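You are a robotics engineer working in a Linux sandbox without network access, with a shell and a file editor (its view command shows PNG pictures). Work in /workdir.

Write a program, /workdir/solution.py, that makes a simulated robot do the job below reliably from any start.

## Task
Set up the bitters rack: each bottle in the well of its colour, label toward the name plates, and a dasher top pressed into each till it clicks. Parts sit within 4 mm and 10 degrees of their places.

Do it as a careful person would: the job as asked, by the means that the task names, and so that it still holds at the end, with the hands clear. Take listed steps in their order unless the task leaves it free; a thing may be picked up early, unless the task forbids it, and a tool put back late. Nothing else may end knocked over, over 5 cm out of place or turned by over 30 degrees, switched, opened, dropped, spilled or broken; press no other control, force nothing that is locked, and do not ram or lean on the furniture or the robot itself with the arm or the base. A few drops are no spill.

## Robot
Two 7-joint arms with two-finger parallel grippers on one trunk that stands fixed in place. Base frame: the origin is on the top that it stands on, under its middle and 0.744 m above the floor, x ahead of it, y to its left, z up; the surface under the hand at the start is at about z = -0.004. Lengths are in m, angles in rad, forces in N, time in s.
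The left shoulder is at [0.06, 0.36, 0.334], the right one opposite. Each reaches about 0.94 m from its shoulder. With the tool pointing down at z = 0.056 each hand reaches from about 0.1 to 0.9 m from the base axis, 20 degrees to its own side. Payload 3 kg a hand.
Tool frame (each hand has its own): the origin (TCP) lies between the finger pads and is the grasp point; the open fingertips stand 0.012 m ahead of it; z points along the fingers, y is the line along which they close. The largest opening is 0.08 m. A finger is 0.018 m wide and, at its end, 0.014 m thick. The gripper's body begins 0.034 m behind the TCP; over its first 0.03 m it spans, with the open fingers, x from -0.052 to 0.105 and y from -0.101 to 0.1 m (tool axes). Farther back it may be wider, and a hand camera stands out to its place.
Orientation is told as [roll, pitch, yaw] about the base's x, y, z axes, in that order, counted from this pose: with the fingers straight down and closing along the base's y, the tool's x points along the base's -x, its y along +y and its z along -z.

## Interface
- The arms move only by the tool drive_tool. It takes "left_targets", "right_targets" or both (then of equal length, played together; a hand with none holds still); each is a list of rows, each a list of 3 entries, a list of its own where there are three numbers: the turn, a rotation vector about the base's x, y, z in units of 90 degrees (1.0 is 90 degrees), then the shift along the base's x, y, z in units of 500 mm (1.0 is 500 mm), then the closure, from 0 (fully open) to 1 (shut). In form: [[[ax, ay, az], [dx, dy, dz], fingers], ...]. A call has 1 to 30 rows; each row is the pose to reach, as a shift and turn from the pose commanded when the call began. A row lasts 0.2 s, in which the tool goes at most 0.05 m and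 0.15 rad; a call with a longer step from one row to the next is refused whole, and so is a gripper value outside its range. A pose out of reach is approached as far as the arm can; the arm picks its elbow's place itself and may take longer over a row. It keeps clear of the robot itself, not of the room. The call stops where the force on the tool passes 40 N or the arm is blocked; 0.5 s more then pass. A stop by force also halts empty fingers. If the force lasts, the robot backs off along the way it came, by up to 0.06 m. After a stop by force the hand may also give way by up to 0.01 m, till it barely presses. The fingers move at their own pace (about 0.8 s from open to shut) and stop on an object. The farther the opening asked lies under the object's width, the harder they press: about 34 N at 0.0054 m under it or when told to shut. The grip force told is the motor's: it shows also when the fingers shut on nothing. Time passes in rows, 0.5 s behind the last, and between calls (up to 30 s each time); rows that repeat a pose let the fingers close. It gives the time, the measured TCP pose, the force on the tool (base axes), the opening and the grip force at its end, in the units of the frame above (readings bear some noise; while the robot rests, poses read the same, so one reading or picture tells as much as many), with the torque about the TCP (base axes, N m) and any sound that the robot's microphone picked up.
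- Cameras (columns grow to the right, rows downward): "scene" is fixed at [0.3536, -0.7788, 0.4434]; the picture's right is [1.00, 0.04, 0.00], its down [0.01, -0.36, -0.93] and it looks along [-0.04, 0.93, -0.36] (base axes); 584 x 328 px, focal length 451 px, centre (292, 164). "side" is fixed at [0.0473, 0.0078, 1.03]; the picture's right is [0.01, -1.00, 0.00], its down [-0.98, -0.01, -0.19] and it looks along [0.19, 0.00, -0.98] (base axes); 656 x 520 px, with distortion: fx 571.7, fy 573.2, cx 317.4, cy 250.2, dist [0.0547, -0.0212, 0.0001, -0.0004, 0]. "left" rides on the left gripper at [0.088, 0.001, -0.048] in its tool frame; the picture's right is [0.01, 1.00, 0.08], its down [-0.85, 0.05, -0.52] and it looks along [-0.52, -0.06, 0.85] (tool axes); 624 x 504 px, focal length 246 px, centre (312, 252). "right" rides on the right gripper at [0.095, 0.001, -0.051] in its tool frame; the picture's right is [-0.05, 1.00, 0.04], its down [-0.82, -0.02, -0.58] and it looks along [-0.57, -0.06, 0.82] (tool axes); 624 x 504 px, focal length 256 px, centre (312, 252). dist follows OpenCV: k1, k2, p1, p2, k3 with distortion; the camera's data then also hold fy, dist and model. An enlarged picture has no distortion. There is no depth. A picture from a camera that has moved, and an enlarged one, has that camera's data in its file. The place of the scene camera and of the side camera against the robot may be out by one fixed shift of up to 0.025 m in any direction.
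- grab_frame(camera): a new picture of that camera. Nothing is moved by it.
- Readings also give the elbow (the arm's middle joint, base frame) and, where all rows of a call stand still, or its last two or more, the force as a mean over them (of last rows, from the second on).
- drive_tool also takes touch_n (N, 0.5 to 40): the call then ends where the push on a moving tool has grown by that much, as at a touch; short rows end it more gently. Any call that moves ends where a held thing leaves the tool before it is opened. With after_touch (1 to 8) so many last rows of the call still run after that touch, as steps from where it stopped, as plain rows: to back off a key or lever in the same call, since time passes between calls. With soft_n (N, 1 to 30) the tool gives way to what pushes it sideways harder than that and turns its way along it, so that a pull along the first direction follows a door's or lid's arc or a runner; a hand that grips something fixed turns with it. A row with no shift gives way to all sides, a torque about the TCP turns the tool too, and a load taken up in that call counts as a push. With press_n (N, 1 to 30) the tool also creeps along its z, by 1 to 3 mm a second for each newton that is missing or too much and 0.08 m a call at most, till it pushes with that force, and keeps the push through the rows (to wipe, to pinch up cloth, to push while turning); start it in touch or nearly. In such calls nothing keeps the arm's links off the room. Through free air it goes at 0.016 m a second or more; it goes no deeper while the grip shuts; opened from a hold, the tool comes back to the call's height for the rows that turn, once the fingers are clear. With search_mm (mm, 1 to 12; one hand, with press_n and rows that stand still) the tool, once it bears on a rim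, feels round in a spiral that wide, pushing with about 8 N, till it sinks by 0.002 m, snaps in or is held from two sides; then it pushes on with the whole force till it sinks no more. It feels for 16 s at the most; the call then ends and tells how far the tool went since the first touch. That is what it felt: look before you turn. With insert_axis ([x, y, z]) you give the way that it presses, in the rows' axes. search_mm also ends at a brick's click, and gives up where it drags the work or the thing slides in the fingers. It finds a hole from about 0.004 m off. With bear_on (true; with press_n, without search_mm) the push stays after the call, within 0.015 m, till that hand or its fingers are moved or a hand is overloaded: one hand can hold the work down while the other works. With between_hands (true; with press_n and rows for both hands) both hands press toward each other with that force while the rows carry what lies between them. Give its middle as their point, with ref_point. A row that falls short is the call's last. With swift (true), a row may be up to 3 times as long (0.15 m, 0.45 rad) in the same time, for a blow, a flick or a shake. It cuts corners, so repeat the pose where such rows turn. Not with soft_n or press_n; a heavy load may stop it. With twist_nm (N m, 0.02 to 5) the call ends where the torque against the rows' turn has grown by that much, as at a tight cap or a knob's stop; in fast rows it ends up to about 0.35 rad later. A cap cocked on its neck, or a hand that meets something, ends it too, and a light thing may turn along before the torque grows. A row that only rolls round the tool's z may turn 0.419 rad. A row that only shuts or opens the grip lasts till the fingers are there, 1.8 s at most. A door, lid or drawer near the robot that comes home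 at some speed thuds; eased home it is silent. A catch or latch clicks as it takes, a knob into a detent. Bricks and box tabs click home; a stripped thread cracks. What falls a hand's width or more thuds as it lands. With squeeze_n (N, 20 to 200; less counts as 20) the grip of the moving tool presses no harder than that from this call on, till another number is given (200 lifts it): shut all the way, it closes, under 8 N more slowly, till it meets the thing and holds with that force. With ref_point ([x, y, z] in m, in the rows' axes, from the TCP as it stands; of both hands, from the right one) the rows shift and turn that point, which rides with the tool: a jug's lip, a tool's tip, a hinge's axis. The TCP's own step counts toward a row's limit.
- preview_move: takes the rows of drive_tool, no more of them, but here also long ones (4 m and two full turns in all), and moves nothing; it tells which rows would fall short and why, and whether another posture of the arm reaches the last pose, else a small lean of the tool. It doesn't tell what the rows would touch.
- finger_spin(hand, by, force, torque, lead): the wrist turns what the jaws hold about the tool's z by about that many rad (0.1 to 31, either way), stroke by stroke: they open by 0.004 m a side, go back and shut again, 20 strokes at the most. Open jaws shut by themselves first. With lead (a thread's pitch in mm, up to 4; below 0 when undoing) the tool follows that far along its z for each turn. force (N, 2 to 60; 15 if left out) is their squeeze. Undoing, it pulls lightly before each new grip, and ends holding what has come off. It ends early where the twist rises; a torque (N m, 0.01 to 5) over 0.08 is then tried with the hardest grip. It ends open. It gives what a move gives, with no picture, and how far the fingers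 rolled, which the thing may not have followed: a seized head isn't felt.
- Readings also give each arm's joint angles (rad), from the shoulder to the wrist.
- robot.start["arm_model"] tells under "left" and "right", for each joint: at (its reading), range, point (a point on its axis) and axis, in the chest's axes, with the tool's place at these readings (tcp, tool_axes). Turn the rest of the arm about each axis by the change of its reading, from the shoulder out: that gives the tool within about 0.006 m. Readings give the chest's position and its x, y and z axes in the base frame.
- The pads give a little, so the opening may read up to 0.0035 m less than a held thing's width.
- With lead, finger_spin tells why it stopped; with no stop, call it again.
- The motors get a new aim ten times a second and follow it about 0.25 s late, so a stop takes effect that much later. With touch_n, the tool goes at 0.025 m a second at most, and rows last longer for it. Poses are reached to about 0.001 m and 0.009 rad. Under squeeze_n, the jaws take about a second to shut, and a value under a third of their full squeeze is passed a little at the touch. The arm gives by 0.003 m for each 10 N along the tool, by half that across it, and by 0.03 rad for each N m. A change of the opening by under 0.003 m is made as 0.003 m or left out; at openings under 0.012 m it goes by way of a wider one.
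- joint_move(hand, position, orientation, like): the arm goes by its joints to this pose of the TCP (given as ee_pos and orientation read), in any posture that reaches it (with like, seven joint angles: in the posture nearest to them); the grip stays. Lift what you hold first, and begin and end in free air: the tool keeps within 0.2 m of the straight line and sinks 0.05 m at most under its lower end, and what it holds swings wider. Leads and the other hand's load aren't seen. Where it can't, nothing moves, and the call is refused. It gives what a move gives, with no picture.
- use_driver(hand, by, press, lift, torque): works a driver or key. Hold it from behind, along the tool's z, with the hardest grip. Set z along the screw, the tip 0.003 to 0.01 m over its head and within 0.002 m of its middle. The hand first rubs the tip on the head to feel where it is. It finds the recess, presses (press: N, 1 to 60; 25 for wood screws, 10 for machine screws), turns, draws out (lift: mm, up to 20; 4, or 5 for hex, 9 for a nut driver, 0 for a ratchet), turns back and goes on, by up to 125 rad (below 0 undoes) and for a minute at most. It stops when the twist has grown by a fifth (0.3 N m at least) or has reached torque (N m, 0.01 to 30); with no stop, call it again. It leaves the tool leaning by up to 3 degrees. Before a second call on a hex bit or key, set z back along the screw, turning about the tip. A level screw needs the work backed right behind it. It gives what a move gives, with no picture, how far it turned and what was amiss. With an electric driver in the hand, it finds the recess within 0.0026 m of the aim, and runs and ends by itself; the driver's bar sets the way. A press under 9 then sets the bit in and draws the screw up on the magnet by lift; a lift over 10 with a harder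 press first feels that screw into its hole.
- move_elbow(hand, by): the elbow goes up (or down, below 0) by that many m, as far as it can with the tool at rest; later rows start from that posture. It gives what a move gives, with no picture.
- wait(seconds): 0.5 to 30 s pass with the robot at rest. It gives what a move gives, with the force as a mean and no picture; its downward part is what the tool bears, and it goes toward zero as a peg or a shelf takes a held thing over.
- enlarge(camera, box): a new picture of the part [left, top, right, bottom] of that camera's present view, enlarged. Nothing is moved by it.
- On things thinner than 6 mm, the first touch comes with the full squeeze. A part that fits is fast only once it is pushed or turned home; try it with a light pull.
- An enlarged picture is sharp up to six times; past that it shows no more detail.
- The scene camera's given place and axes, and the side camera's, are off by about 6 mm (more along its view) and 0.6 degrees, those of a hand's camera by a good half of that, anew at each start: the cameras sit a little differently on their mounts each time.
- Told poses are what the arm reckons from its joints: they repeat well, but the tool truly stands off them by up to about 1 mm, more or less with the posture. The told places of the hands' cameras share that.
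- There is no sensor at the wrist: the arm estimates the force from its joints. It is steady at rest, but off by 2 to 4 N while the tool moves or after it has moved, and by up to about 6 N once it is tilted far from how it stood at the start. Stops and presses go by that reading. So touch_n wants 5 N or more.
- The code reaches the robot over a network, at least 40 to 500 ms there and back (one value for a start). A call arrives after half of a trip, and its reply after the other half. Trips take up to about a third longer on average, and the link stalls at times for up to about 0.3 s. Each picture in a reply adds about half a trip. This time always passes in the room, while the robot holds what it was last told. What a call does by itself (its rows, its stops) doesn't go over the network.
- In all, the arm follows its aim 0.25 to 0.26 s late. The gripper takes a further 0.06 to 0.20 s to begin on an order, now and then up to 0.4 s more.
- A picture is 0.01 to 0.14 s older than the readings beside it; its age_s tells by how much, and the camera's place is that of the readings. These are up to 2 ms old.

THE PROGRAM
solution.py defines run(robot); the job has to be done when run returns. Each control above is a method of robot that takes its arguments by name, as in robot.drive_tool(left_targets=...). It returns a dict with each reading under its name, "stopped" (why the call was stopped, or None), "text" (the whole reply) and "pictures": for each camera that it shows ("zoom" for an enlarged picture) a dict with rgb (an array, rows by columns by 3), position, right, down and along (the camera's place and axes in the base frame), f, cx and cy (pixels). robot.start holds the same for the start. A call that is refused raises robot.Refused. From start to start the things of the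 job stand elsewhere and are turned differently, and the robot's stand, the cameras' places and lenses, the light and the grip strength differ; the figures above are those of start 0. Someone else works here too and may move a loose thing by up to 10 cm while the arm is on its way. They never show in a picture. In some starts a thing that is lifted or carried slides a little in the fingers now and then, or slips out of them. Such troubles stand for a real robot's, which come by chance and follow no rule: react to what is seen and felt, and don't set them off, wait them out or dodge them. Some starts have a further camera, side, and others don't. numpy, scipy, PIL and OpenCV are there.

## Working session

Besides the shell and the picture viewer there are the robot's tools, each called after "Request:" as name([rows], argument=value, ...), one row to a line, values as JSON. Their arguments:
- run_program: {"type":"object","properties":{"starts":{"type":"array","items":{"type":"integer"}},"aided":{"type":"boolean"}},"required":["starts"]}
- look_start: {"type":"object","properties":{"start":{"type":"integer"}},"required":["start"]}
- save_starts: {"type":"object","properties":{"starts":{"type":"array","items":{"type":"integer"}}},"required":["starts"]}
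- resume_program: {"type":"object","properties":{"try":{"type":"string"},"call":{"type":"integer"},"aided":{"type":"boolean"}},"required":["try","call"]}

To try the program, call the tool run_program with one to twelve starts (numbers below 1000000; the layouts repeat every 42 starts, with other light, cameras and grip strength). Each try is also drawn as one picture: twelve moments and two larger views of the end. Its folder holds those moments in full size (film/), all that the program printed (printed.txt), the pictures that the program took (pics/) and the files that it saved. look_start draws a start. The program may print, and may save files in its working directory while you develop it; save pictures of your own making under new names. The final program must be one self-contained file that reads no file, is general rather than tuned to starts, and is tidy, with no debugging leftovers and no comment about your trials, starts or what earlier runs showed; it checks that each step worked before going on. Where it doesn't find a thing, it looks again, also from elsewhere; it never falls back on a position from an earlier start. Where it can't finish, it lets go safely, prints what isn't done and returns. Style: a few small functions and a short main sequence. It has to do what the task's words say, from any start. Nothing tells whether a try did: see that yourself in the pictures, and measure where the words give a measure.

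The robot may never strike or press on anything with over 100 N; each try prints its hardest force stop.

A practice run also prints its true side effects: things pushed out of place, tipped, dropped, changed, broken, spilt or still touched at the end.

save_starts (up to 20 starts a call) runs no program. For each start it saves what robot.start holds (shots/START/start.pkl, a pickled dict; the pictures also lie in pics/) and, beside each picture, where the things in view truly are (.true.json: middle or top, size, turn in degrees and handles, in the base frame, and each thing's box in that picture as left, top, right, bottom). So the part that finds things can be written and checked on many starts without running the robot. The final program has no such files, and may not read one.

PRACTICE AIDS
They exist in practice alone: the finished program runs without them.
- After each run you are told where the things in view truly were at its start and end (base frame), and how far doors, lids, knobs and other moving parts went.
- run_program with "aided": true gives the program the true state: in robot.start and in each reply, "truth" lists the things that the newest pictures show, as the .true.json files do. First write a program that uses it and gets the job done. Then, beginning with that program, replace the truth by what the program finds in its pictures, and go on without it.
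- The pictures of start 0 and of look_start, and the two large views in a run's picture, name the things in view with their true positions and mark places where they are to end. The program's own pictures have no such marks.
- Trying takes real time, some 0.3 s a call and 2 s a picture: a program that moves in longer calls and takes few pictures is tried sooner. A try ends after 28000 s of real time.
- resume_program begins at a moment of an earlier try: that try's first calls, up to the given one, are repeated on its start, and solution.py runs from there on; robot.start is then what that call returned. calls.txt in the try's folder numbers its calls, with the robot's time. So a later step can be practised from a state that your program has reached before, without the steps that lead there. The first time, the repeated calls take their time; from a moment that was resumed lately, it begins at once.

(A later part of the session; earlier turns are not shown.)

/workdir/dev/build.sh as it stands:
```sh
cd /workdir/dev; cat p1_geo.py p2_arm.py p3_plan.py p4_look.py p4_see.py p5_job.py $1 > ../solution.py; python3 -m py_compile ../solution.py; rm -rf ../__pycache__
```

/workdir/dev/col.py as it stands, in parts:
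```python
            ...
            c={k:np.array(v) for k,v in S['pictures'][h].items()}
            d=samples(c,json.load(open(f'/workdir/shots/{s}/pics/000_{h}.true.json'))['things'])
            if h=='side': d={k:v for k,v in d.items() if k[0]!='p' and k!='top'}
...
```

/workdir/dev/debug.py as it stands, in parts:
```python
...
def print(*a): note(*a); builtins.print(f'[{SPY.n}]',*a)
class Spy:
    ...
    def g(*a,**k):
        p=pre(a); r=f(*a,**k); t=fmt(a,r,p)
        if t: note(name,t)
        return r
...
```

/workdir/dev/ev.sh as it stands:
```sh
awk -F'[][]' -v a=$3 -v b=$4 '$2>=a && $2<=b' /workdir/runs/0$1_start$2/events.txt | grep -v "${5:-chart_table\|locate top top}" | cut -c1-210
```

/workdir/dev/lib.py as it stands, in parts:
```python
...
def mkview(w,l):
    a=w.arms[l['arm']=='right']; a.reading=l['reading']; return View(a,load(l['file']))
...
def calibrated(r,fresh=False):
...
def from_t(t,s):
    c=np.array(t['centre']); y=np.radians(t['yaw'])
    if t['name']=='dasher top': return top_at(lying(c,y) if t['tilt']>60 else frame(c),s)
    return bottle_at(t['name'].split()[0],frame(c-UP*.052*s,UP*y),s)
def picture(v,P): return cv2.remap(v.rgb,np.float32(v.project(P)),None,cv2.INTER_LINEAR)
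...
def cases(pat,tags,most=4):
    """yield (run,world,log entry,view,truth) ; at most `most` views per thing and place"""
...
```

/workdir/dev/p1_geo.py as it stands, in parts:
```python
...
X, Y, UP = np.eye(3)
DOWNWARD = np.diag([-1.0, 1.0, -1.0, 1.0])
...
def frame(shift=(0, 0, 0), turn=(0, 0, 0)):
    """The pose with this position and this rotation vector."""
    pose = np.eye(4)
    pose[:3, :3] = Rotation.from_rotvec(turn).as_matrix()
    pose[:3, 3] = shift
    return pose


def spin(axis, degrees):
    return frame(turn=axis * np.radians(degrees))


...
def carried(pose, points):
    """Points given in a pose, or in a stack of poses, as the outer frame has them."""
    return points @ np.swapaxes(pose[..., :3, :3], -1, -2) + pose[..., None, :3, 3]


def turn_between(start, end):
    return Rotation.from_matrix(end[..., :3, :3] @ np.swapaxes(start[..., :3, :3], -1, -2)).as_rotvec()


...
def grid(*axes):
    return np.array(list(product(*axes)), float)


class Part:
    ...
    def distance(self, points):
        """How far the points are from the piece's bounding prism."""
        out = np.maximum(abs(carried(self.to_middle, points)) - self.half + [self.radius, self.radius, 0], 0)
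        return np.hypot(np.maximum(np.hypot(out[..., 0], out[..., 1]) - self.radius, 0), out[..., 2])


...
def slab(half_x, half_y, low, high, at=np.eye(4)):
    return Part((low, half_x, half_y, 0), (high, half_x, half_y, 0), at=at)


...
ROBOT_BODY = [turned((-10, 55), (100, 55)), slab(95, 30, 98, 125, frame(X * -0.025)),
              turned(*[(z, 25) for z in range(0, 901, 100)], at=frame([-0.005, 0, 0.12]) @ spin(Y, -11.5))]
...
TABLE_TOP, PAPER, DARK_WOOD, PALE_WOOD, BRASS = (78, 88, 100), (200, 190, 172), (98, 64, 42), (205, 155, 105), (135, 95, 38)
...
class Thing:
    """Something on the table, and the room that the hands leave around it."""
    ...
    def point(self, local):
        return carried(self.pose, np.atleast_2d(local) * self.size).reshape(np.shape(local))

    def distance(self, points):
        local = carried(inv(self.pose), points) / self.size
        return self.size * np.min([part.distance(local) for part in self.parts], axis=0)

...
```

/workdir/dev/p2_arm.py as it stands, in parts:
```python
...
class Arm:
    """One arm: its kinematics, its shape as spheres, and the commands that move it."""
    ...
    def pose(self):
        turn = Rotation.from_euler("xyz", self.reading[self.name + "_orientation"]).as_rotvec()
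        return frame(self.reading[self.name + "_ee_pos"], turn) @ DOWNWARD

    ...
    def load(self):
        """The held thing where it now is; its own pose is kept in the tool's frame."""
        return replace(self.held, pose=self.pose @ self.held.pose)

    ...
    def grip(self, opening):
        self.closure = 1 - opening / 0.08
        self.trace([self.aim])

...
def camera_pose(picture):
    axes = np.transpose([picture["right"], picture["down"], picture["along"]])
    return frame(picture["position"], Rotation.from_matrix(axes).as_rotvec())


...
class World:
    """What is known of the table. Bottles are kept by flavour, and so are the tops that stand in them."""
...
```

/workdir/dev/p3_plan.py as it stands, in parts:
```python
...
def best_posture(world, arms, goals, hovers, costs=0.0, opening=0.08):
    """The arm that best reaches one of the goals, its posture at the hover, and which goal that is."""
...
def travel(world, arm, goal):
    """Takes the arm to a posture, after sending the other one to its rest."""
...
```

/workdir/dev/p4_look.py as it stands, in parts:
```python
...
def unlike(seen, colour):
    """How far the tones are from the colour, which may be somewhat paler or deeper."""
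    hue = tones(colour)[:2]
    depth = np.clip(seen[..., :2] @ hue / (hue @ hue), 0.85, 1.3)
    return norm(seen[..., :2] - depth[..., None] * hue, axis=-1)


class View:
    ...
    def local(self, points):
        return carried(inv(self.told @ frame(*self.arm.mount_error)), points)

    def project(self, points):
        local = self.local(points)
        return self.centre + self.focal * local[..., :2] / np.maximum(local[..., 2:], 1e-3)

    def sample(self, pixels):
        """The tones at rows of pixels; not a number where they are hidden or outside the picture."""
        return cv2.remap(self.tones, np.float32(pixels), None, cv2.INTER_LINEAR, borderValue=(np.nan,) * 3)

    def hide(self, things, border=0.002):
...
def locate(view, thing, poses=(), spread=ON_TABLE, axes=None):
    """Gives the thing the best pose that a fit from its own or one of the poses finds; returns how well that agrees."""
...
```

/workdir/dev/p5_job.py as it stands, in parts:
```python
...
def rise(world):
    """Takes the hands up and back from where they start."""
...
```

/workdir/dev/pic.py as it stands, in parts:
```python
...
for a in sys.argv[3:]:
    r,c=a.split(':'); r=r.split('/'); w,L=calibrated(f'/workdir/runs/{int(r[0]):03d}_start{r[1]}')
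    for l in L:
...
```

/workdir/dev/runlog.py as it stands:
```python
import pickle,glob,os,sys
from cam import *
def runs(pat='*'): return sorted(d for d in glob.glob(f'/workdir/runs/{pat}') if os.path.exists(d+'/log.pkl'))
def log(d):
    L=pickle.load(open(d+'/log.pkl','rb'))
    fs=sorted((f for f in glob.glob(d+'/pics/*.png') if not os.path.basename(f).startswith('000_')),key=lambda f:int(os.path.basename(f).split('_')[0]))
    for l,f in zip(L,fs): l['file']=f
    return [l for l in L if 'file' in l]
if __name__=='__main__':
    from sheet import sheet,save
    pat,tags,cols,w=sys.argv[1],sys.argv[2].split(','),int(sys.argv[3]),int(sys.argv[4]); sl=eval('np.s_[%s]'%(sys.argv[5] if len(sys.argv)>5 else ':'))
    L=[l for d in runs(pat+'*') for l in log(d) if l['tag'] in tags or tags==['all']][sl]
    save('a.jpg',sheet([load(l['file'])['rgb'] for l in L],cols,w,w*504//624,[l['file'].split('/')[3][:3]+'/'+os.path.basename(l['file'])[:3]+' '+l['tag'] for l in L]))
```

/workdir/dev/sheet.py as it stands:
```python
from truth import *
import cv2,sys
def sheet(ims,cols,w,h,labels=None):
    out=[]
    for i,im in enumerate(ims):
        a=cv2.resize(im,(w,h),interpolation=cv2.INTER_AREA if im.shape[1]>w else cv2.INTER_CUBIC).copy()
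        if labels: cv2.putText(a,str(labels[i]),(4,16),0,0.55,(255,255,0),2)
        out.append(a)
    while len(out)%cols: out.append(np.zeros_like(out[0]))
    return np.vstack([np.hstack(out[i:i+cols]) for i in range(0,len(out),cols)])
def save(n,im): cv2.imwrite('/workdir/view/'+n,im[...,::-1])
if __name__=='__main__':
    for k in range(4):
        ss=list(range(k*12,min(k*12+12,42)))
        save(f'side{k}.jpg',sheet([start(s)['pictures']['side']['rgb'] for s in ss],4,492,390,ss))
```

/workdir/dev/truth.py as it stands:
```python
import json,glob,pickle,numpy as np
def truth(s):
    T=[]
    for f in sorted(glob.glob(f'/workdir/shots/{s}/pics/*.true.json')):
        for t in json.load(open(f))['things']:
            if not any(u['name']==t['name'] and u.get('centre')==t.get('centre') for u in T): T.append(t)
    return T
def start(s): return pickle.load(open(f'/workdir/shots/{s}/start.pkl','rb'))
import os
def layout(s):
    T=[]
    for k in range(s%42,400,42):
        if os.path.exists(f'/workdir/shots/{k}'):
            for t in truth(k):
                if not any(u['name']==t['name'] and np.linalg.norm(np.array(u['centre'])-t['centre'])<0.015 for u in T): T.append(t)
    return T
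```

View /workdir/view/a.jpg

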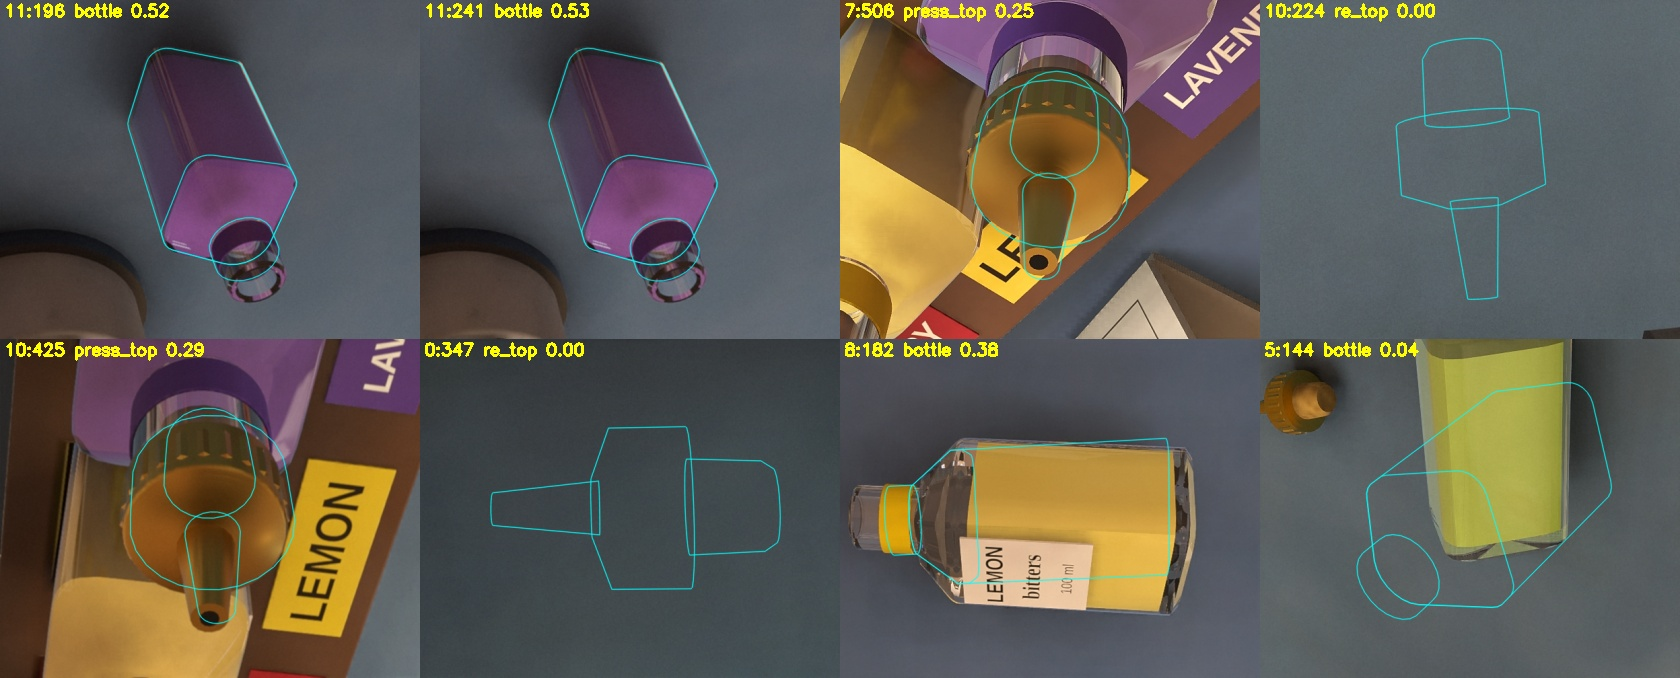

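```bash
cd /workdir/dev
cat > t3.py <<'E'
from lib import *
from truth import truth
for s in (9,51,12,54):
    print(s,[(u['name'][:3],u['centre'],u['yaw']) for u in truth(s) if 'top' in u['name'] or 'oran' in u['name']][:4])
P=Thing('p',[slab(130,100,-10,0,frame([.02,y,0])) for y in(.36,-.36)],np.eye(4)); Q=Thing('q',ROBOT_BODY[:1],np.eye(4))
for s in range(42):
    o=[]
    for u in layout(s):
        if 'top' in u['name'] or 'bottle' in u['name']:
            c=np.array([u['centre']])*[1,1,0]; a,b=P.distance(c)[0],Q.distance(c)[0]
            if a<.04 or b<.07 or c[0,0]<.06: o.append((u['name'][-3:],u['centre'][:2],round(a*1000),round(b*1000)))
    if o: print(s,o)
E
OMP_NUM_THREADS=1 python3 t3.py; cat probe.py; sh ev.sh 15 9 272 300 chart_table
```

```text
9 [('ora', [0.289, 0.295, 0.041], 9.0), ('das', [0.173, -0.208, 0.001], -139.0), ('das', [0.08, -0.014, 0.001], -129.0), ('das', [0.175, 0.077, 0.001], 112.0)]
51 [('ora', [0.289, 0.295, 0.041], 9.0), ('das', [0.173, -0.208, 0.001], -139.0), ('das', [0.08, -0.014, 0.001], -129.0), ('das', [0.175, 0.077, 0.001], 112.0)]
12 [('ora', [0.131, -0.051, 0.049], 131.0), ('das', [0.494, 0.083, 0.007], 71.0), ('das', [0.121, -0.248, 0.007], 26.0), ('das', [0.172, -0.139, 0.007], 112.0)]
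54 [('ora', [0.131, -0.051, 0.049], 131.0), ('das', [0.494, 0.083, 0.007], 71.0), ('das', [0.121, -0.248, 0.007], 26.0), ('das', [0.172, -0.139, 0.007], 112.0)]
0 [('tle', [0.012, -0.129], 131, 75), ('top', [0.087, -0.072], 188, 58)]
2 [('tle', [0.055, 0.228], 32, 180), ('tle', [0.188, 0.288], 38, 289)]
4 [('tle', [0.125, 0.254], 6, 228)]
5 [('tle', [0.185, -0.258], 35, 262)]
8 [('top', [0.125, -0.241], 19, 216)]
9 [('top', [0.08, -0.014], 246, 26)]
11 [('top', [0.183, -0.35], 33, 340)]
12 [('top', [0.121, -0.248], 12, 221)]
13 [('tle', [0.044, -0.207], 53, 157), ('top', [0.164, -0.424], 14, 400)]
18 [('tle', [0.183, -0.258], 33, 261)]
21 [('tle', [0.171, 0.269], 21, 264), ('top', [0.024, -0.213], 47, 159)]
22 [('tle', [0.118, 0.246], 14, 218)]
23 [('top', [0.098, -0.242], 18, 206)]
24 [('top', [0.098, -0.462], 2, 417)]
26 [('tle', [0.057, 0.182], 78, 136)]
27 [('tle', [0.179, -0.26], 29, 261), ('top', [0.118, 0.024], 236, 65)]
28 [('top', [0.186, -0.382], 36, 370)]
31 [('top', [0.108, -0.051], 209, 64)]
32 [('top', [0.176, 0.238], 34, 241)]
33 [('top', [0.158, -0.259], 8, 248)]
34 [('tle', [0.043, 0.222], 38, 171)]
37 [('tle', [0.084, 0.08], 180, 61)]
38 [('tle', [0.046, 0.147], 113, 99), ('tle', [0.017, -0.102], 158, 48)]
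def run(robot):
    world = World([Arm(robot, "left"), Arm(robot, "right")])
    rise(world)
    A,B=world.arms
    travel(world,A,A.rest)
    a=np.array([0.412, 0.082, 0.045, 1.984, 0.038, 1.325, 0.286]); b=np.array([1.273, 0.519, 0.017, 1.859, -0.012, 0.763, 0.999])
    def go(q,tag):
        try: A.swing(q); print(tag,'ok',(A.joints-q).round(2),A.pose[:3,3].round(3),A.reading['left_elbow']); return True
        except robot.Refused as e: print(tag,'refused'); return False
    travel(world,A,a)
    go(b,'full')
    for k in (.5,.7,.8,.9,.95,1): go(a+(b-a)*k,k)
    travel(world,A,a)
    for z in (.14,.25):
      for x,y in ((.2,-.15),(.16,-.15),(.16,0),(.12,0),(.09,0),(.12,-.1)):
        G=(frame([x,y,z])@spin(UP,-170)@DOWNWARD)[None]
        q,ok=A.solve(G,np.array([[1.3,0,0,2.4,0,.8,-1.6]]))
        go(q[0],(x,y,z,q.round(2)))
      travel(world,A,a)
[275] locate held_top top 0.73 [ 1.1 -1.4  1.8] [-3.6  5.7  1. ]
[277] lower [-0.7, 0.2, 2.1]
[281] locate top top 0.27 [0. 0. 0.] [0. 0. 0.]
[281] Looking again: no further top is in sight and within reach.
[298] locate top top 0.76 [ 1.4 -1.9  0. ] [  0.   -0.  -40.1]
[300] locate top top 0.75 [1.4 1.7 0. ] [   0.    -0.  -128.4]
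[300] plan top [ 0.381 -0.258  0.002] right [ 0.22  0.43 -0.18  2.4   0.65  1.08  0.18]
```

```bash
cd /workdir/dev; cat > v3.py <<'E'
from lib import *
import glob,json
ims=[];lab=[]
for s,c in ((24,(.098,-.462)),(33,(.158,-.259)),(13,(.164,-.424))):
    for f in sorted(glob.glob(f'/workdir/shots/{s}/pics/*.true.json')):
        for u in json.load(open(f))['things']:
            if norm(np.array(u['centre'][:2])-c)<.01:
                b=[v for k,v in u.items() if 'box' in k][0]; im=load(f.replace('.true.json','.png'))['rgb']; m=((b[0]+b[2])/2,(b[1]+b[3])/2); h=max(b[2]-b[0],b[3]-b[1])*4
                ims.append(cv2.resize(cv2.getRectSubPix(im,(int(h*1.24),int(h)),m),(420,339),interpolation=cv2.INTER_CUBIC)); lab.append(f"{s} {f[-16:-10]} {u['centre']} {u['foot_top_z']}")
for r,c in (('015_start12',(.121,-.248)),('015_start9',(.08,-.014))):
    w,L=calibrated('/workdir/runs/'+r); k=[l for l in L if l['tag']=='top' and norm(l['guess'][:2,3]-c)<.02][0]; ims.append(load(k['file'])['rgb']); lab.append(r)
    l=[l for l in L if l['tag']=='survey'][3]; v=mkview(w,l); im=v.rgb.copy()
    for p in ROBOT_BODY+[slab(130,100,-10,0,frame([.02,y,0])) for y in(.36,-.36)]:
        if v.local(p.points)[:,2].min()>.02: cv2.polylines(im,[np.int32(cv2.convexHull(np.float32(v.project(p.points)))*8)],True,(0,255,255),1,cv2.LINE_AA,3)
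    ims.append(cv2.getRectSubPix(im,(210,170),tuple(v.project(np.array([[*c,0]]))[0]))); lab.append(r)
save('a.jpg',sheet(ims,4,420,339,lab))
E
OMP_NUM_THREADS=1 python3 v3.py
```

```text
Traceback (most recent call last):
  File "/workdir/dev/v3.py", line 8, in <module>
    b=[v for k,v in u.items() if 'box' in k][0]; im=load(f.replace('.true.json','.png'))['rgb']; m=((b[0]+b[2])/2,(b[1]+b[3])/2); h=max(b[2]-b[0],b[3]-b[1])*4
      ~~~~~~~~~~~~~~~~~~~~~~~~~~~~~~~~~~~~~~^^^
IndexError: list index out of range
```

View /workdir/view/a.jpg

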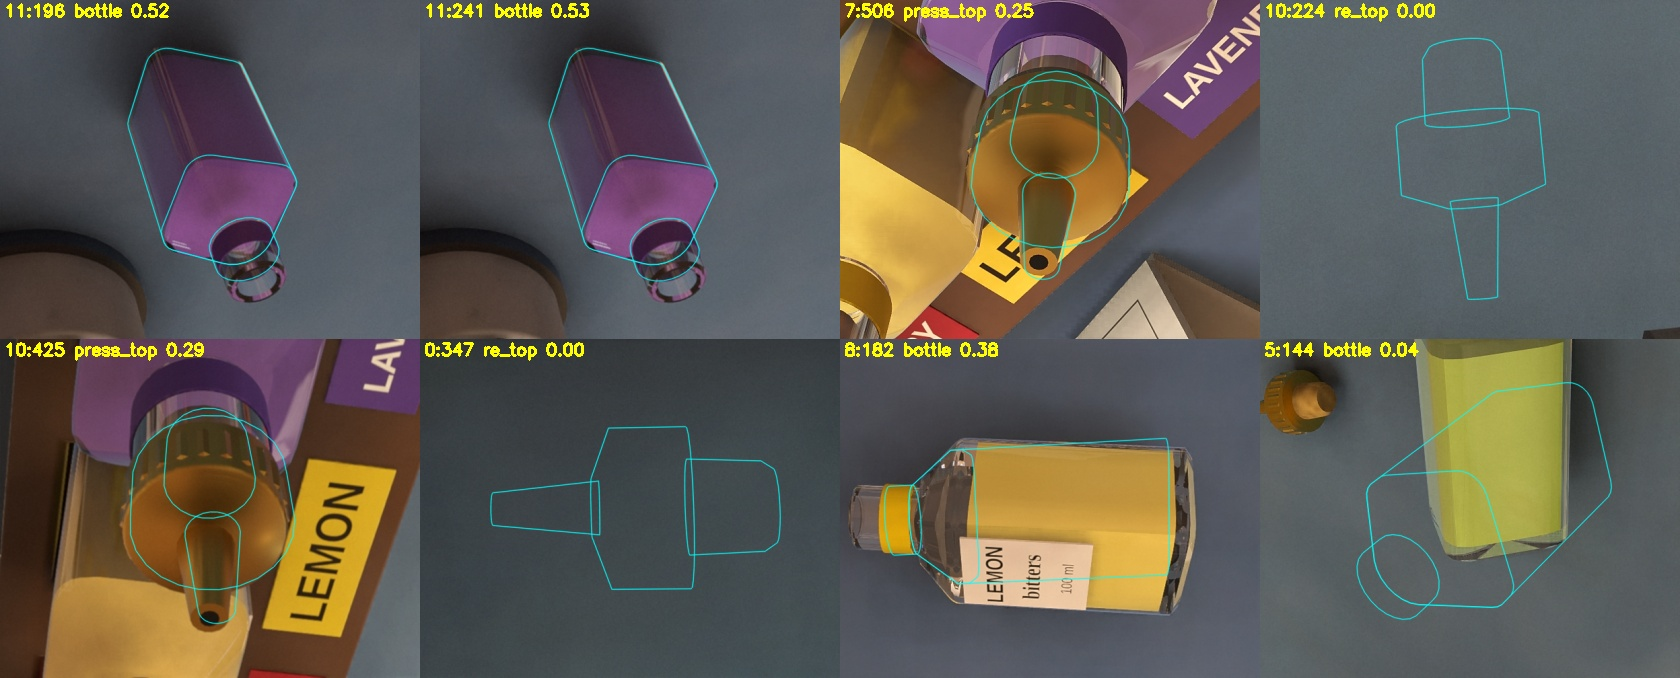

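```bash
cd /workdir/dev; sed -i "s/if 'box' in k\]/if isinstance(v,list) and len(v)==4]/" v3.py; rm ../view/a.jpg; OMP_NUM_THREADS=1 python3 v3.py
```

```text
Traceback (most recent call last):
  File "/workdir/dev/v3.py", line 8, in <module>
    b=[v for k,v in u.items() if isinstance(v,list) and len(v)==4][0]; im=load(f.replace('.true.json','.png'))['rgb']; m=((b[0]+b[2])/2,(b[1]+b[3])/2); h=max(b[2]-b[0],b[3]-b[1])*4
      ~~~~~~~~~~~~~~~~~~~~~~~~~~~~~~~~~~~~~~~~~~~~~~~~~~~~~~~~~~~~^^^
IndexError: list index out of range
```

View /workdir/view/a.jpg

```text
The path /workdir/view/a.jpg does not exist. Please provide a valid path.
```

```bash
cd /workdir/dev; python3 - <<'E'
s=open('v3.py').read(); i=s.index('b=[v for'); j=s.index('\n',i)
s=s[:i]+"p=load(f.replace('.true.json','.png')); im=p['rgb']; q=carried(inv(camera_pose(p)),np.array([u['centre']]))[0]; m=(p['cx']+p['f']*q[0]/q[2],p['cy']+p['f']*q[1]/q[2]); h=.2*p['f']/q[2]"+s[j:]
open('v3.py','w').write(s)
E
OMP_NUM_THREADS=1 python3 v3.py
```

```text
(no output)
```

View /workdir/view/a.jpg

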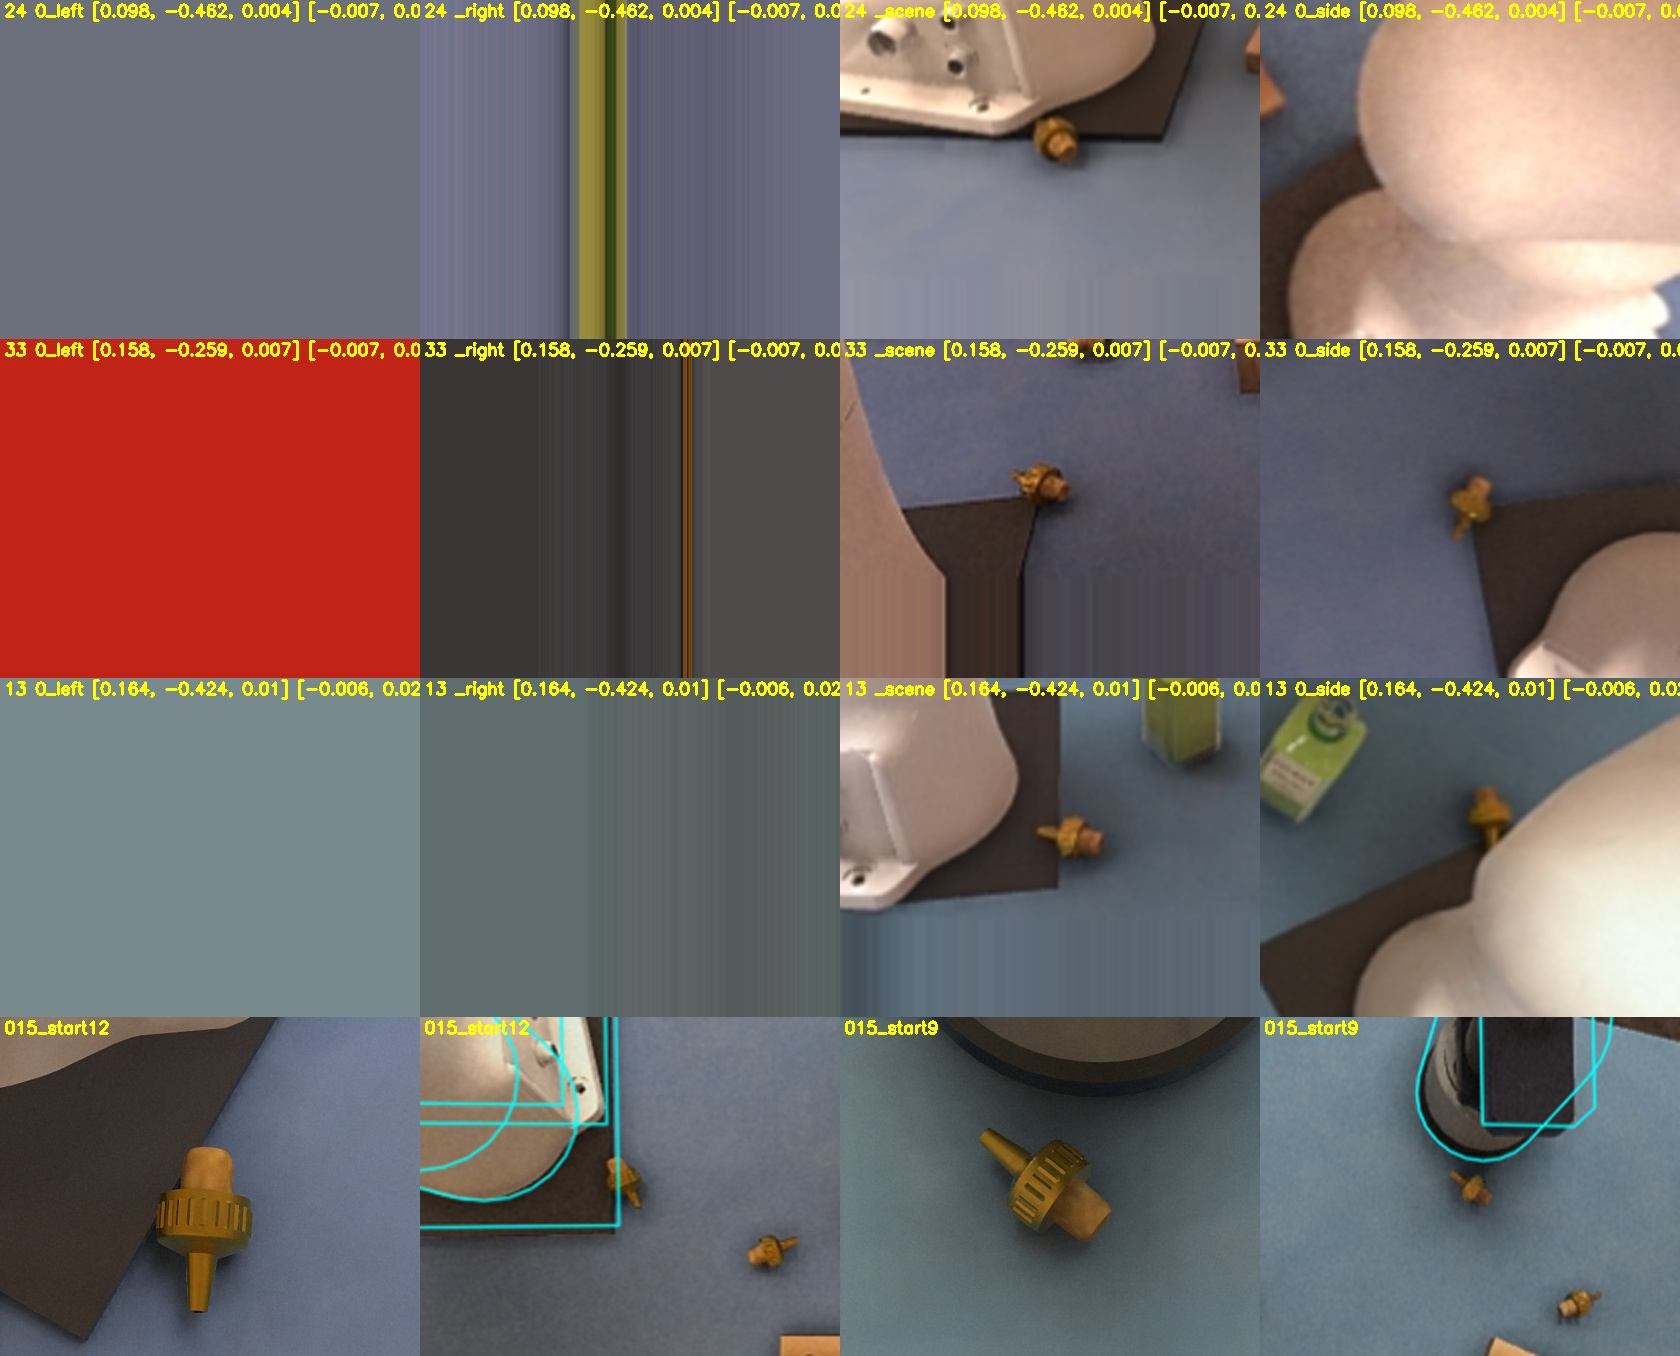

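```bash
cd /workdir/dev; cat > probe.py <<'E'
import re,pickle
def run(robot):
    unseen = Thing("unseen", [slab(200, 900, 0, 290)], frame(X * 0.72))
    world = World([Arm(robot, "left"), Arm(robot, "right")],[unseen,Thing("u",[slab(900,900,0,120)],np.eye(4))])
    rise(world); A,B=world.arms; OUT=[]
    def pv(arm,poses):
        rows=[[(turn_between(arm.aim,p)/(np.pi/2)).tolist(),(2*(p-arm.aim)[:3,3]).tolist(),arm.closure] for p in poses]
        t=robot.preview_move(**{arm.name+'_targets':rows})['text']; OUT.append((poses,t)); return t
    def go(arm,P):
        travel(world,arm,best_posture(world,[arm],P[None],P[None])[1]); arm.grip(0.0)
    # plate, from above
    R=spin(UP,-35)@spin(Y,35)@spin(UP,180)@DOWNWARD
    go(B,frame([.2,-.45,.17])@R)
    for x,y in [(x,-.44) for x in (.135,.15,.155,.16,.165,.17,.175,.18)]+[(.12,y) for y in (-.45,-.46,-.465,-.47,-.475,-.48,-.485,-.49)]:
        t=pv(B,[frame([x,y,.03])@R,frame([x,y,0.0])@R])
    print(t)
    R=spin(UP,-35)@spin(Y,55)@spin(UP,180)@DOWNWARD
    for az in (0,-35,-70):
        for z in (.025,.05,.08,.12,.16,.2):
            C=frame([.06,-.36,z])@spin(UP,az); pv(B,[C@frame(X*r)@spin(UP,35)@R for r in (.14,.05)])
    R=spin(Y,55)@spin(UP,180)@DOWNWARD
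    go(A,frame([.2,0,.18])@R)
    for az in (0,30,-30):
        for z in (.0,.02,.04,.06,.08,.1,.12,.14,.17,.2):
            C=frame([0,0,z])@spin(UP,az); pv(A,[C@frame(X*r)@R for r in (.14,0)])
    pickle.dump(OUT,open('probe.pkl','wb'))
E
sh build.sh probe.py
```

```text
(no output)
```

Request:
run_program(starts=[9], aided=true)

```text
start 9: the program crashed; ended at 20 s after 42 calls; force stops 0; side effects: none; picture: runs/016_start9/film.png
truly, at the start (base frame, m): bitters rack middle [0.459, 0.126, 0.009], turned -94.0 degrees; orange bitters bottle middle [0.289, 0.295, 0.041], turned 9.0 degrees; celery bitters bottle middle [0.542, 0.368, 0.041], turned -13.0 degrees; cherry bitters bottle middle [0.339, 0.073, 0.041], turned -67.0 degrees; lemon bitters bottle middle [0.328, 0.38, 0.041], turned 67.0 degrees; lavender bitters bottle middle [0.291, -0.149, 0.041], turned 129.0 degrees; dasher top middle [0.173, -0.208, 0.001], turned -139.0 degrees; dasher top middle [0.08, -0.014, 0.001], turned -129.0 degrees; dasher top middle [0.175, 0.077, 0.001], turned 112.0 degrees; dasher top middle [0.356, 0.009, 0.001], turned -9.0 degrees; dasher top middle [0.243, -0.059, 0.001], turned -11.0 degrees; leaflet middle [0.69, 0.094, 0.115], turned -104.0 degrees; dasher block middle [0.264, 0.089, -0.002], turned -114.0 degrees
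truly, at the end (base frame, m): bitters rack middle [0.459, 0.126, 0.009], turned -94.0 degrees; orange bitters bottle middle [0.289, 0.295, 0.041], turned 9.0 degrees; celery bitters bottle middle [0.542, 0.368, 0.041], turned -13.0 degrees; cherry bitters bottle middle [0.339, 0.073, 0.041], turned -67.0 degrees; lemon bitters bottle middle [0.328, 0.38, 0.041], turned 67.0 degrees; lavender bitters bottle middle [0.291, -0.149, 0.041], turned 129.0 degrees; dasher top middle [0.173, -0.208, 0.001], turned -139.0 degrees; dasher top middle [0.08, -0.014, 0.001], turned -129.0 degrees; dasher top middle [0.175, 0.077, 0.001], turned 112.0 degrees; dasher top middle [0.356, 0.009, 0.001], turned -9.0 degrees; dasher top middle [0.243, -0.059, 0.001], turned -11.0 degrees
right hand would fall short: row 1, 2 (row 1: the arm would meet the robot's body; short by 0.09 m and 0.0 rad; another posture of the arm reaches the last pose)
Traceback (most recent call last):
  File "solution.py", line 1315, in run
    go(A,frame([.2,0,.18])@R)
    ~~^^^^^^^^^^^^^^^^^^^^^^^
  File "solution.py", line 1303, in go
    travel(world,arm,best_posture(world,[arm],P[None],P[None])[1]); arm.grip(0.0)
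                     ~~~~~~~~~~~~^^^^^^^^^^^^^^^^^^^^^^^^^^^^^
  File "solution.py", line 455, in best_posture
    raise Setback("no posture of the arm reaches there")
<run_path>.Setback: no posture of the arm reaches there
```

```bash
cd /workdir/dev; cat > probe.py <<'E'
import re,pickle
def run(robot):
    unseen = Thing("unseen", [slab(200, 900, 0, 290)], frame(X * 0.78))
    world = World([Arm(robot, "left"), Arm(robot, "right")],[unseen,Thing("u",[slab(900,900,0,110)],np.eye(4))])
    rise(world); A,B=world.arms
    def pv(arm,f,vals):
        poses=[f(v) for v in vals]
        rows=[[(turn_between(arm.aim,p)/(np.pi/2)).tolist(),(2*(p-arm.aim)[:3,3]).tolist(),arm.closure] for p in poses]
        t=robot.preview_move(**{arm.name+'_targets':rows})['text']; m=re.search(r'\(row (\d+): (.*?); short by ([\d.]+)',t)
        if not m: return 'ok'
        return '%.0f%s'%((vals[int(m[1])-1]+float(m[3]))*1000,'' if "robot's body" in m[2] else '?'+m[2][-12:])
    def go(arm,P):
        P=np.array([frame([dx,0,dz])@P for dx in (0,.05,.1) for dz in (0,.05,.1)])
        travel(world,arm,best_posture(world,[arm],P,P)[1]); arm.grip(0.0); print(arm.joints)
    def part(f):
        try: f()
        except Setback as e: print(e)
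    def plate():
        R=spin(Y,35)@spin(UP,180)@DOWNWARD
        go(A,frame([.15,-.18,.22])@spin(UP,70)@R)
        print('plate y',[(y,pv(A,lambda z:frame([.13,y,z])@spin(UP,90)@R,[.06,.03,.02,.015,.01,.005,0,-.01])) for y in (-.28,-.26,-.255,-.25,-.245,-.24,-.235,-.23)])
        print('plate x',[(x,pv(A,lambda z:frame([x,-.28,z])@spin(UP,90)@R,[.06,.03,.02,.015,.01,.005,0,-.01])) for x in (.15,.16,.165,.17,.175,.18,.19)])
        R=spin(Y,55)@spin(UP,180)@DOWNWARD
        for az in (45,70,90):
            print('base',az,[(z,pv(A,lambda r:frame([.06,-.36,z])@spin(UP,az)@frame(X*r)@R,np.arange(.16,.02,-.01))) for z in (.025,.05,.08,.12,.16,.2,.25)])
    def post():
        R=spin(Y,55)@spin(UP,180)@DOWNWARD
        go(A,frame([.15,.1,.22])@spin(UP,30)@R)
        for az in (0,30):
            print('post',az,[(z,pv(A,lambda r:frame([0,0,z])@spin(UP,az)@frame(X*r)@R,np.arange(.14,-.04,-.01))) for z in (.0,.02,.04,.06,.08,.1,.12,.14,.17,.2)])
        for turn in (180,90):
            R=spin(Y,15)@spin(UP,turn)@DOWNWARD
            go(A,frame([.2,0,.2])@R)
            print('hand',turn,[(z,pv(A,lambda r:frame([r,0,z])@R,np.arange(.2,-.04,-.01))) for z in (.0,.02,.04,.06,.08,.1,.12,.14,.17,.2)])
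    part(plate); part(post)
E
sh build.sh probe.py
```

```text
(no output)
```

Request:
run_program(starts=[9], aided=true)

```text
start 9: the program ran to its end; ended at 43 s after 96 calls; force stops 0; side effects: none; picture: runs/017_start9/film.png
truly, at the start (base frame, m): bitters rack middle [0.459, 0.126, 0.009], turned -94.0 degrees; orange bitters bottle middle [0.289, 0.295, 0.041], turned 9.0 degrees; celery bitters bottle middle [0.542, 0.368, 0.041], turned -13.0 degrees; cherry bitters bottle middle [0.339, 0.073, 0.041], turned -67.0 degrees; lemon bitters bottle middle [0.328, 0.38, 0.041], turned 67.0 degrees; lavender bitters bottle middle [0.291, -0.149, 0.041], turned 129.0 degrees; dasher top middle [0.173, -0.208, 0.001], turned -139.0 degrees; dasher top middle [0.08, -0.014, 0.001], turned -129.0 degrees; dasher top middle [0.175, 0.077, 0.001], turned 112.0 degrees; dasher top middle [0.356, 0.009, 0.001], turned -9.0 degrees; dasher top middle [0.243, -0.059, 0.001], turned -11.0 degrees; leaflet middle [0.69, 0.094, 0.115], turned -104.0 degrees; dasher block middle [0.264, 0.089, -0.002], turned -114.0 degrees
truly, at the end (base frame, m): bitters rack middle [0.459, 0.126, 0.009], turned -94.0 degrees; orange bitters bottle middle [0.289, 0.295, 0.041], turned 9.0 degrees; celery bitters bottle middle [0.542, 0.368, 0.041], turned -13.0 degrees; cherry bitters bottle middle [0.339, 0.073, 0.041], turned -67.0 degrees; lemon bitters bottle middle [0.328, 0.38, 0.041], turned 67.0 degrees; lavender bitters bottle middle [0.291, -0.149, 0.041], turned 129.0 degrees; dasher top middle [0.173, -0.208, 0.001], turned -139.0 degrees; dasher top middle [0.08, -0.014, 0.001], turned -129.0 degrees; dasher top middle [0.175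, 0.077, 0.001], turned 112.0 degrees; dasher top middle [0.356, 0.009, 0.001], turned -9.0 degrees; dasher top middle [0.243, -0.059, 0.001], turned -11.0 degrees; dasher block middle [0.264, 0.089, -0.002], turned -114.0 degrees
[-0.162  0.531  1.302  2.417 -0.199  0.169 -0.737]
plate y [(-0.28, '92'), (-0.26, '69'), (-0.255, '53'), (-0.25, 'ok'), (-0.245, 'ok'), (-0.24, 'ok'), (-0.235, 'ok'), (-0.23, 'ok')]
plate x [(0.15, '85'), (0.16, '84'), (0.165, '82'), (0.17, '81'), (0.175, '79'), (0.18, '76'), (0.19, '72')]
base 45 [(0.025, '110'), (0.05, '121'), (0.08, '121'), (0.12, '121'), (0.16, '114'), (0.2, '81?he other arm'), (0.25, '131?he other arm')]
base 70 [(0.025, '109'), (0.05, '120'), (0.08, '120'), (0.12, '120'), (0.16, '112'), (0.2, '81?he other arm'), (0.25, '139?he other arm')]
base 90 [(0.025, '181?he shoulder)'), (0.05, '170?he shoulder)'), (0.08, '119'), (0.12, '119'), (0.16, '111'), (0.2, '81?he other arm'), (0.25, '131?he other arm')]
[ 0.386 -0.4    0.086  2.611  0.782  1.604 -2.423]
post 0 [(0.0, '35'), (0.02, '59'), (0.04, '70'), (0.06, '61'), (0.08, '49'), (0.1, '43'), (0.12, '31'), (0.14, '26'), (0.17, '20'), (0.2, '13')]
post 30 [(0.0, '35'), (0.02, '59'), (0.04, '70'), (0.06, '61'), (0.08, '49'), (0.1, '46'), (0.12, '31'), (0.14, '28'), (0.17, '21'), (0.2, '16')]
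[ 0.656 -0.222  0.237  2.374  0.276  1.166 -2.391]
hand 180 [(0.0, '79'), (0.02, '79'), (0.04, '70'), (0.06, '68'), (0.08, '50'), (0.1, '49'), (0.12, '41'), (0.14, '40'), (0.17, '30'), (0.2, '27')]
[ 2.136 -0.693 -0.967  2.543 -0.332  1.138 -3.239]
hand 90 [(0.0, '120'), (0.02, '120'), (0.04, '108'), (0.06, '100'), (0.08, '95'), (0.1, '91'), (0.12, '86'), (0.14, '82'), (0.17, '75'), (0.2, '69')]
```

```bash
cd /workdir/dev; cat > v3.py <<'E'
from lib import *
ims=[];lab=[];C=[]
for r in runs('015*'):
    w,L=calibrated(r)
    for l in L:
        if l['tag']!='survey' and 'held' not in l['tag']: continue
        import json
        j=json.load(open(l['file'][:-4]+'.json')); P=camera_pose(j); q=carried(inv(P),np.array([[0,0,.0],[0,0,.2]])); px=q[:,:2]/q[:,2:]*j['f']+[j['cx'],j['cy']]
        if q[:,2].min()>0 and (px>20).all() and (px<[600,480]).all(): C.append((norm(px[0]-px[1])*(abs(P[1,3])/norm(P[:2,3])),w,l))
for _,w,l in sorted(C,key=lambda c:-c[0])[:4]:
    v=mkview(w,l); g=np.mgrid[.26:-.04:-.0006,-.12:.12:.0006]; e=v.told[:3,3]*[1,1,0]; a=np.cross(UP,e); a/=norm(a)*np.sign(a[0]); im=picture(v,g[0][...,None]*UP+g[1][...,None]*a); im=np.uint8(255*(im/255)**.6)
    for z in range(0,260,50): cv2.line(im,(0,int((260-z)/.6)),(20,int((260-z)/.6)),(0,255,255))
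    for x in range(-100,101,50): cv2.line(im,(int((120+x)/.6),480),(int((120+x)/.6),500),(0,255,255))
    ims.append(im); lab.append(str(v.told[:3,3]))
save('a.jpg',sheet(ims,4,400,500,lab))
E
OMP_NUM_THREADS=1 python3 v3.py
```

```text
(no output)
```

View /workdir/view/a.jpg

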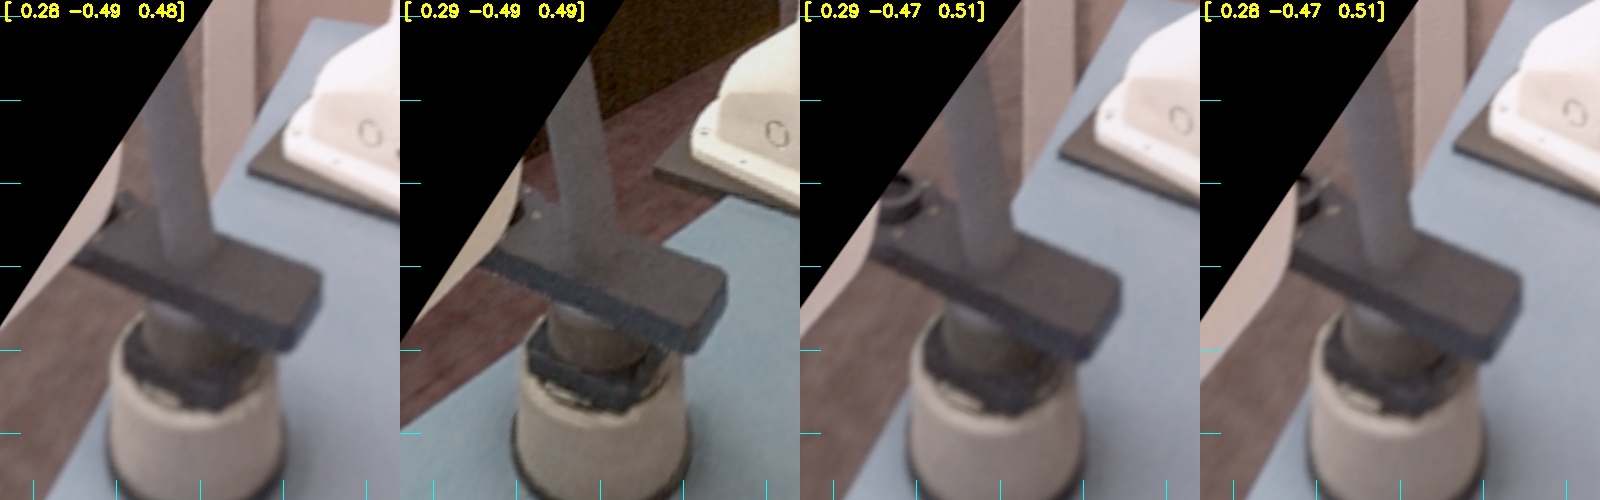

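```bash
cd /workdir/dev
cat > e8.py <<'E'
from lib import *
D=[]
for r,w,l,v,u in cases('014,015','bottle',6):
    if u['tilt']>3: continue
    t=from_t(u,w.size); t.pose[2,3]=w.height; v.hide([v.hand]+v.others); locate(v,t)
    patch=grid(np.arange(-40,40)/2000,[-.0205],np.arange(40,150)/2000)
    for k in range(4):
        f=replace(t,pose=t.pose@spin(UP,90*k)); s=v.told[:3,3]-f.point(patch.mean(0)); c=-f.pose[:3,1]@s/norm(s)
        if c>.15: P=f.point(patch).reshape(80,-1,3); D.append(dict(label=k==0,cos=c,name=u['name'][:3],id=r[-2:]+':%d'%l['call'],tones=v.sample(v.project(P)),rgb=picture(v,P)))
pickle.dump(D,open('faces.pkl','wb'))
for d in D:
    seen=d['tones'][8:72,28:96]; b=np.nan_to_num(seen[...,2],nan=9); d['ink']=((ndimage.grey_closing(b,7)-b>.25)&(unlike(seen,PAPER)<.25)).mean()
A=sorted([d for d in D if d['label']],key=lambda d:d['ink']); B=sorted([d for d in D if not d['label']],key=lambda d:-d['ink']); print(len(A),len(B))
S=A[:18]+A[-2:]+B[:20]
save('a.jpg',sheet([np.ascontiguousarray(d['rgb'].transpose(1,0,2)[::-1]) for d in S],10,144,198,['%.0f c%.2f'%(d['ink']*1000,d['cos']) for d in S]))
E
OMP_NUM_THREADS=1 python3 e8.py
```

```text
65 205
```

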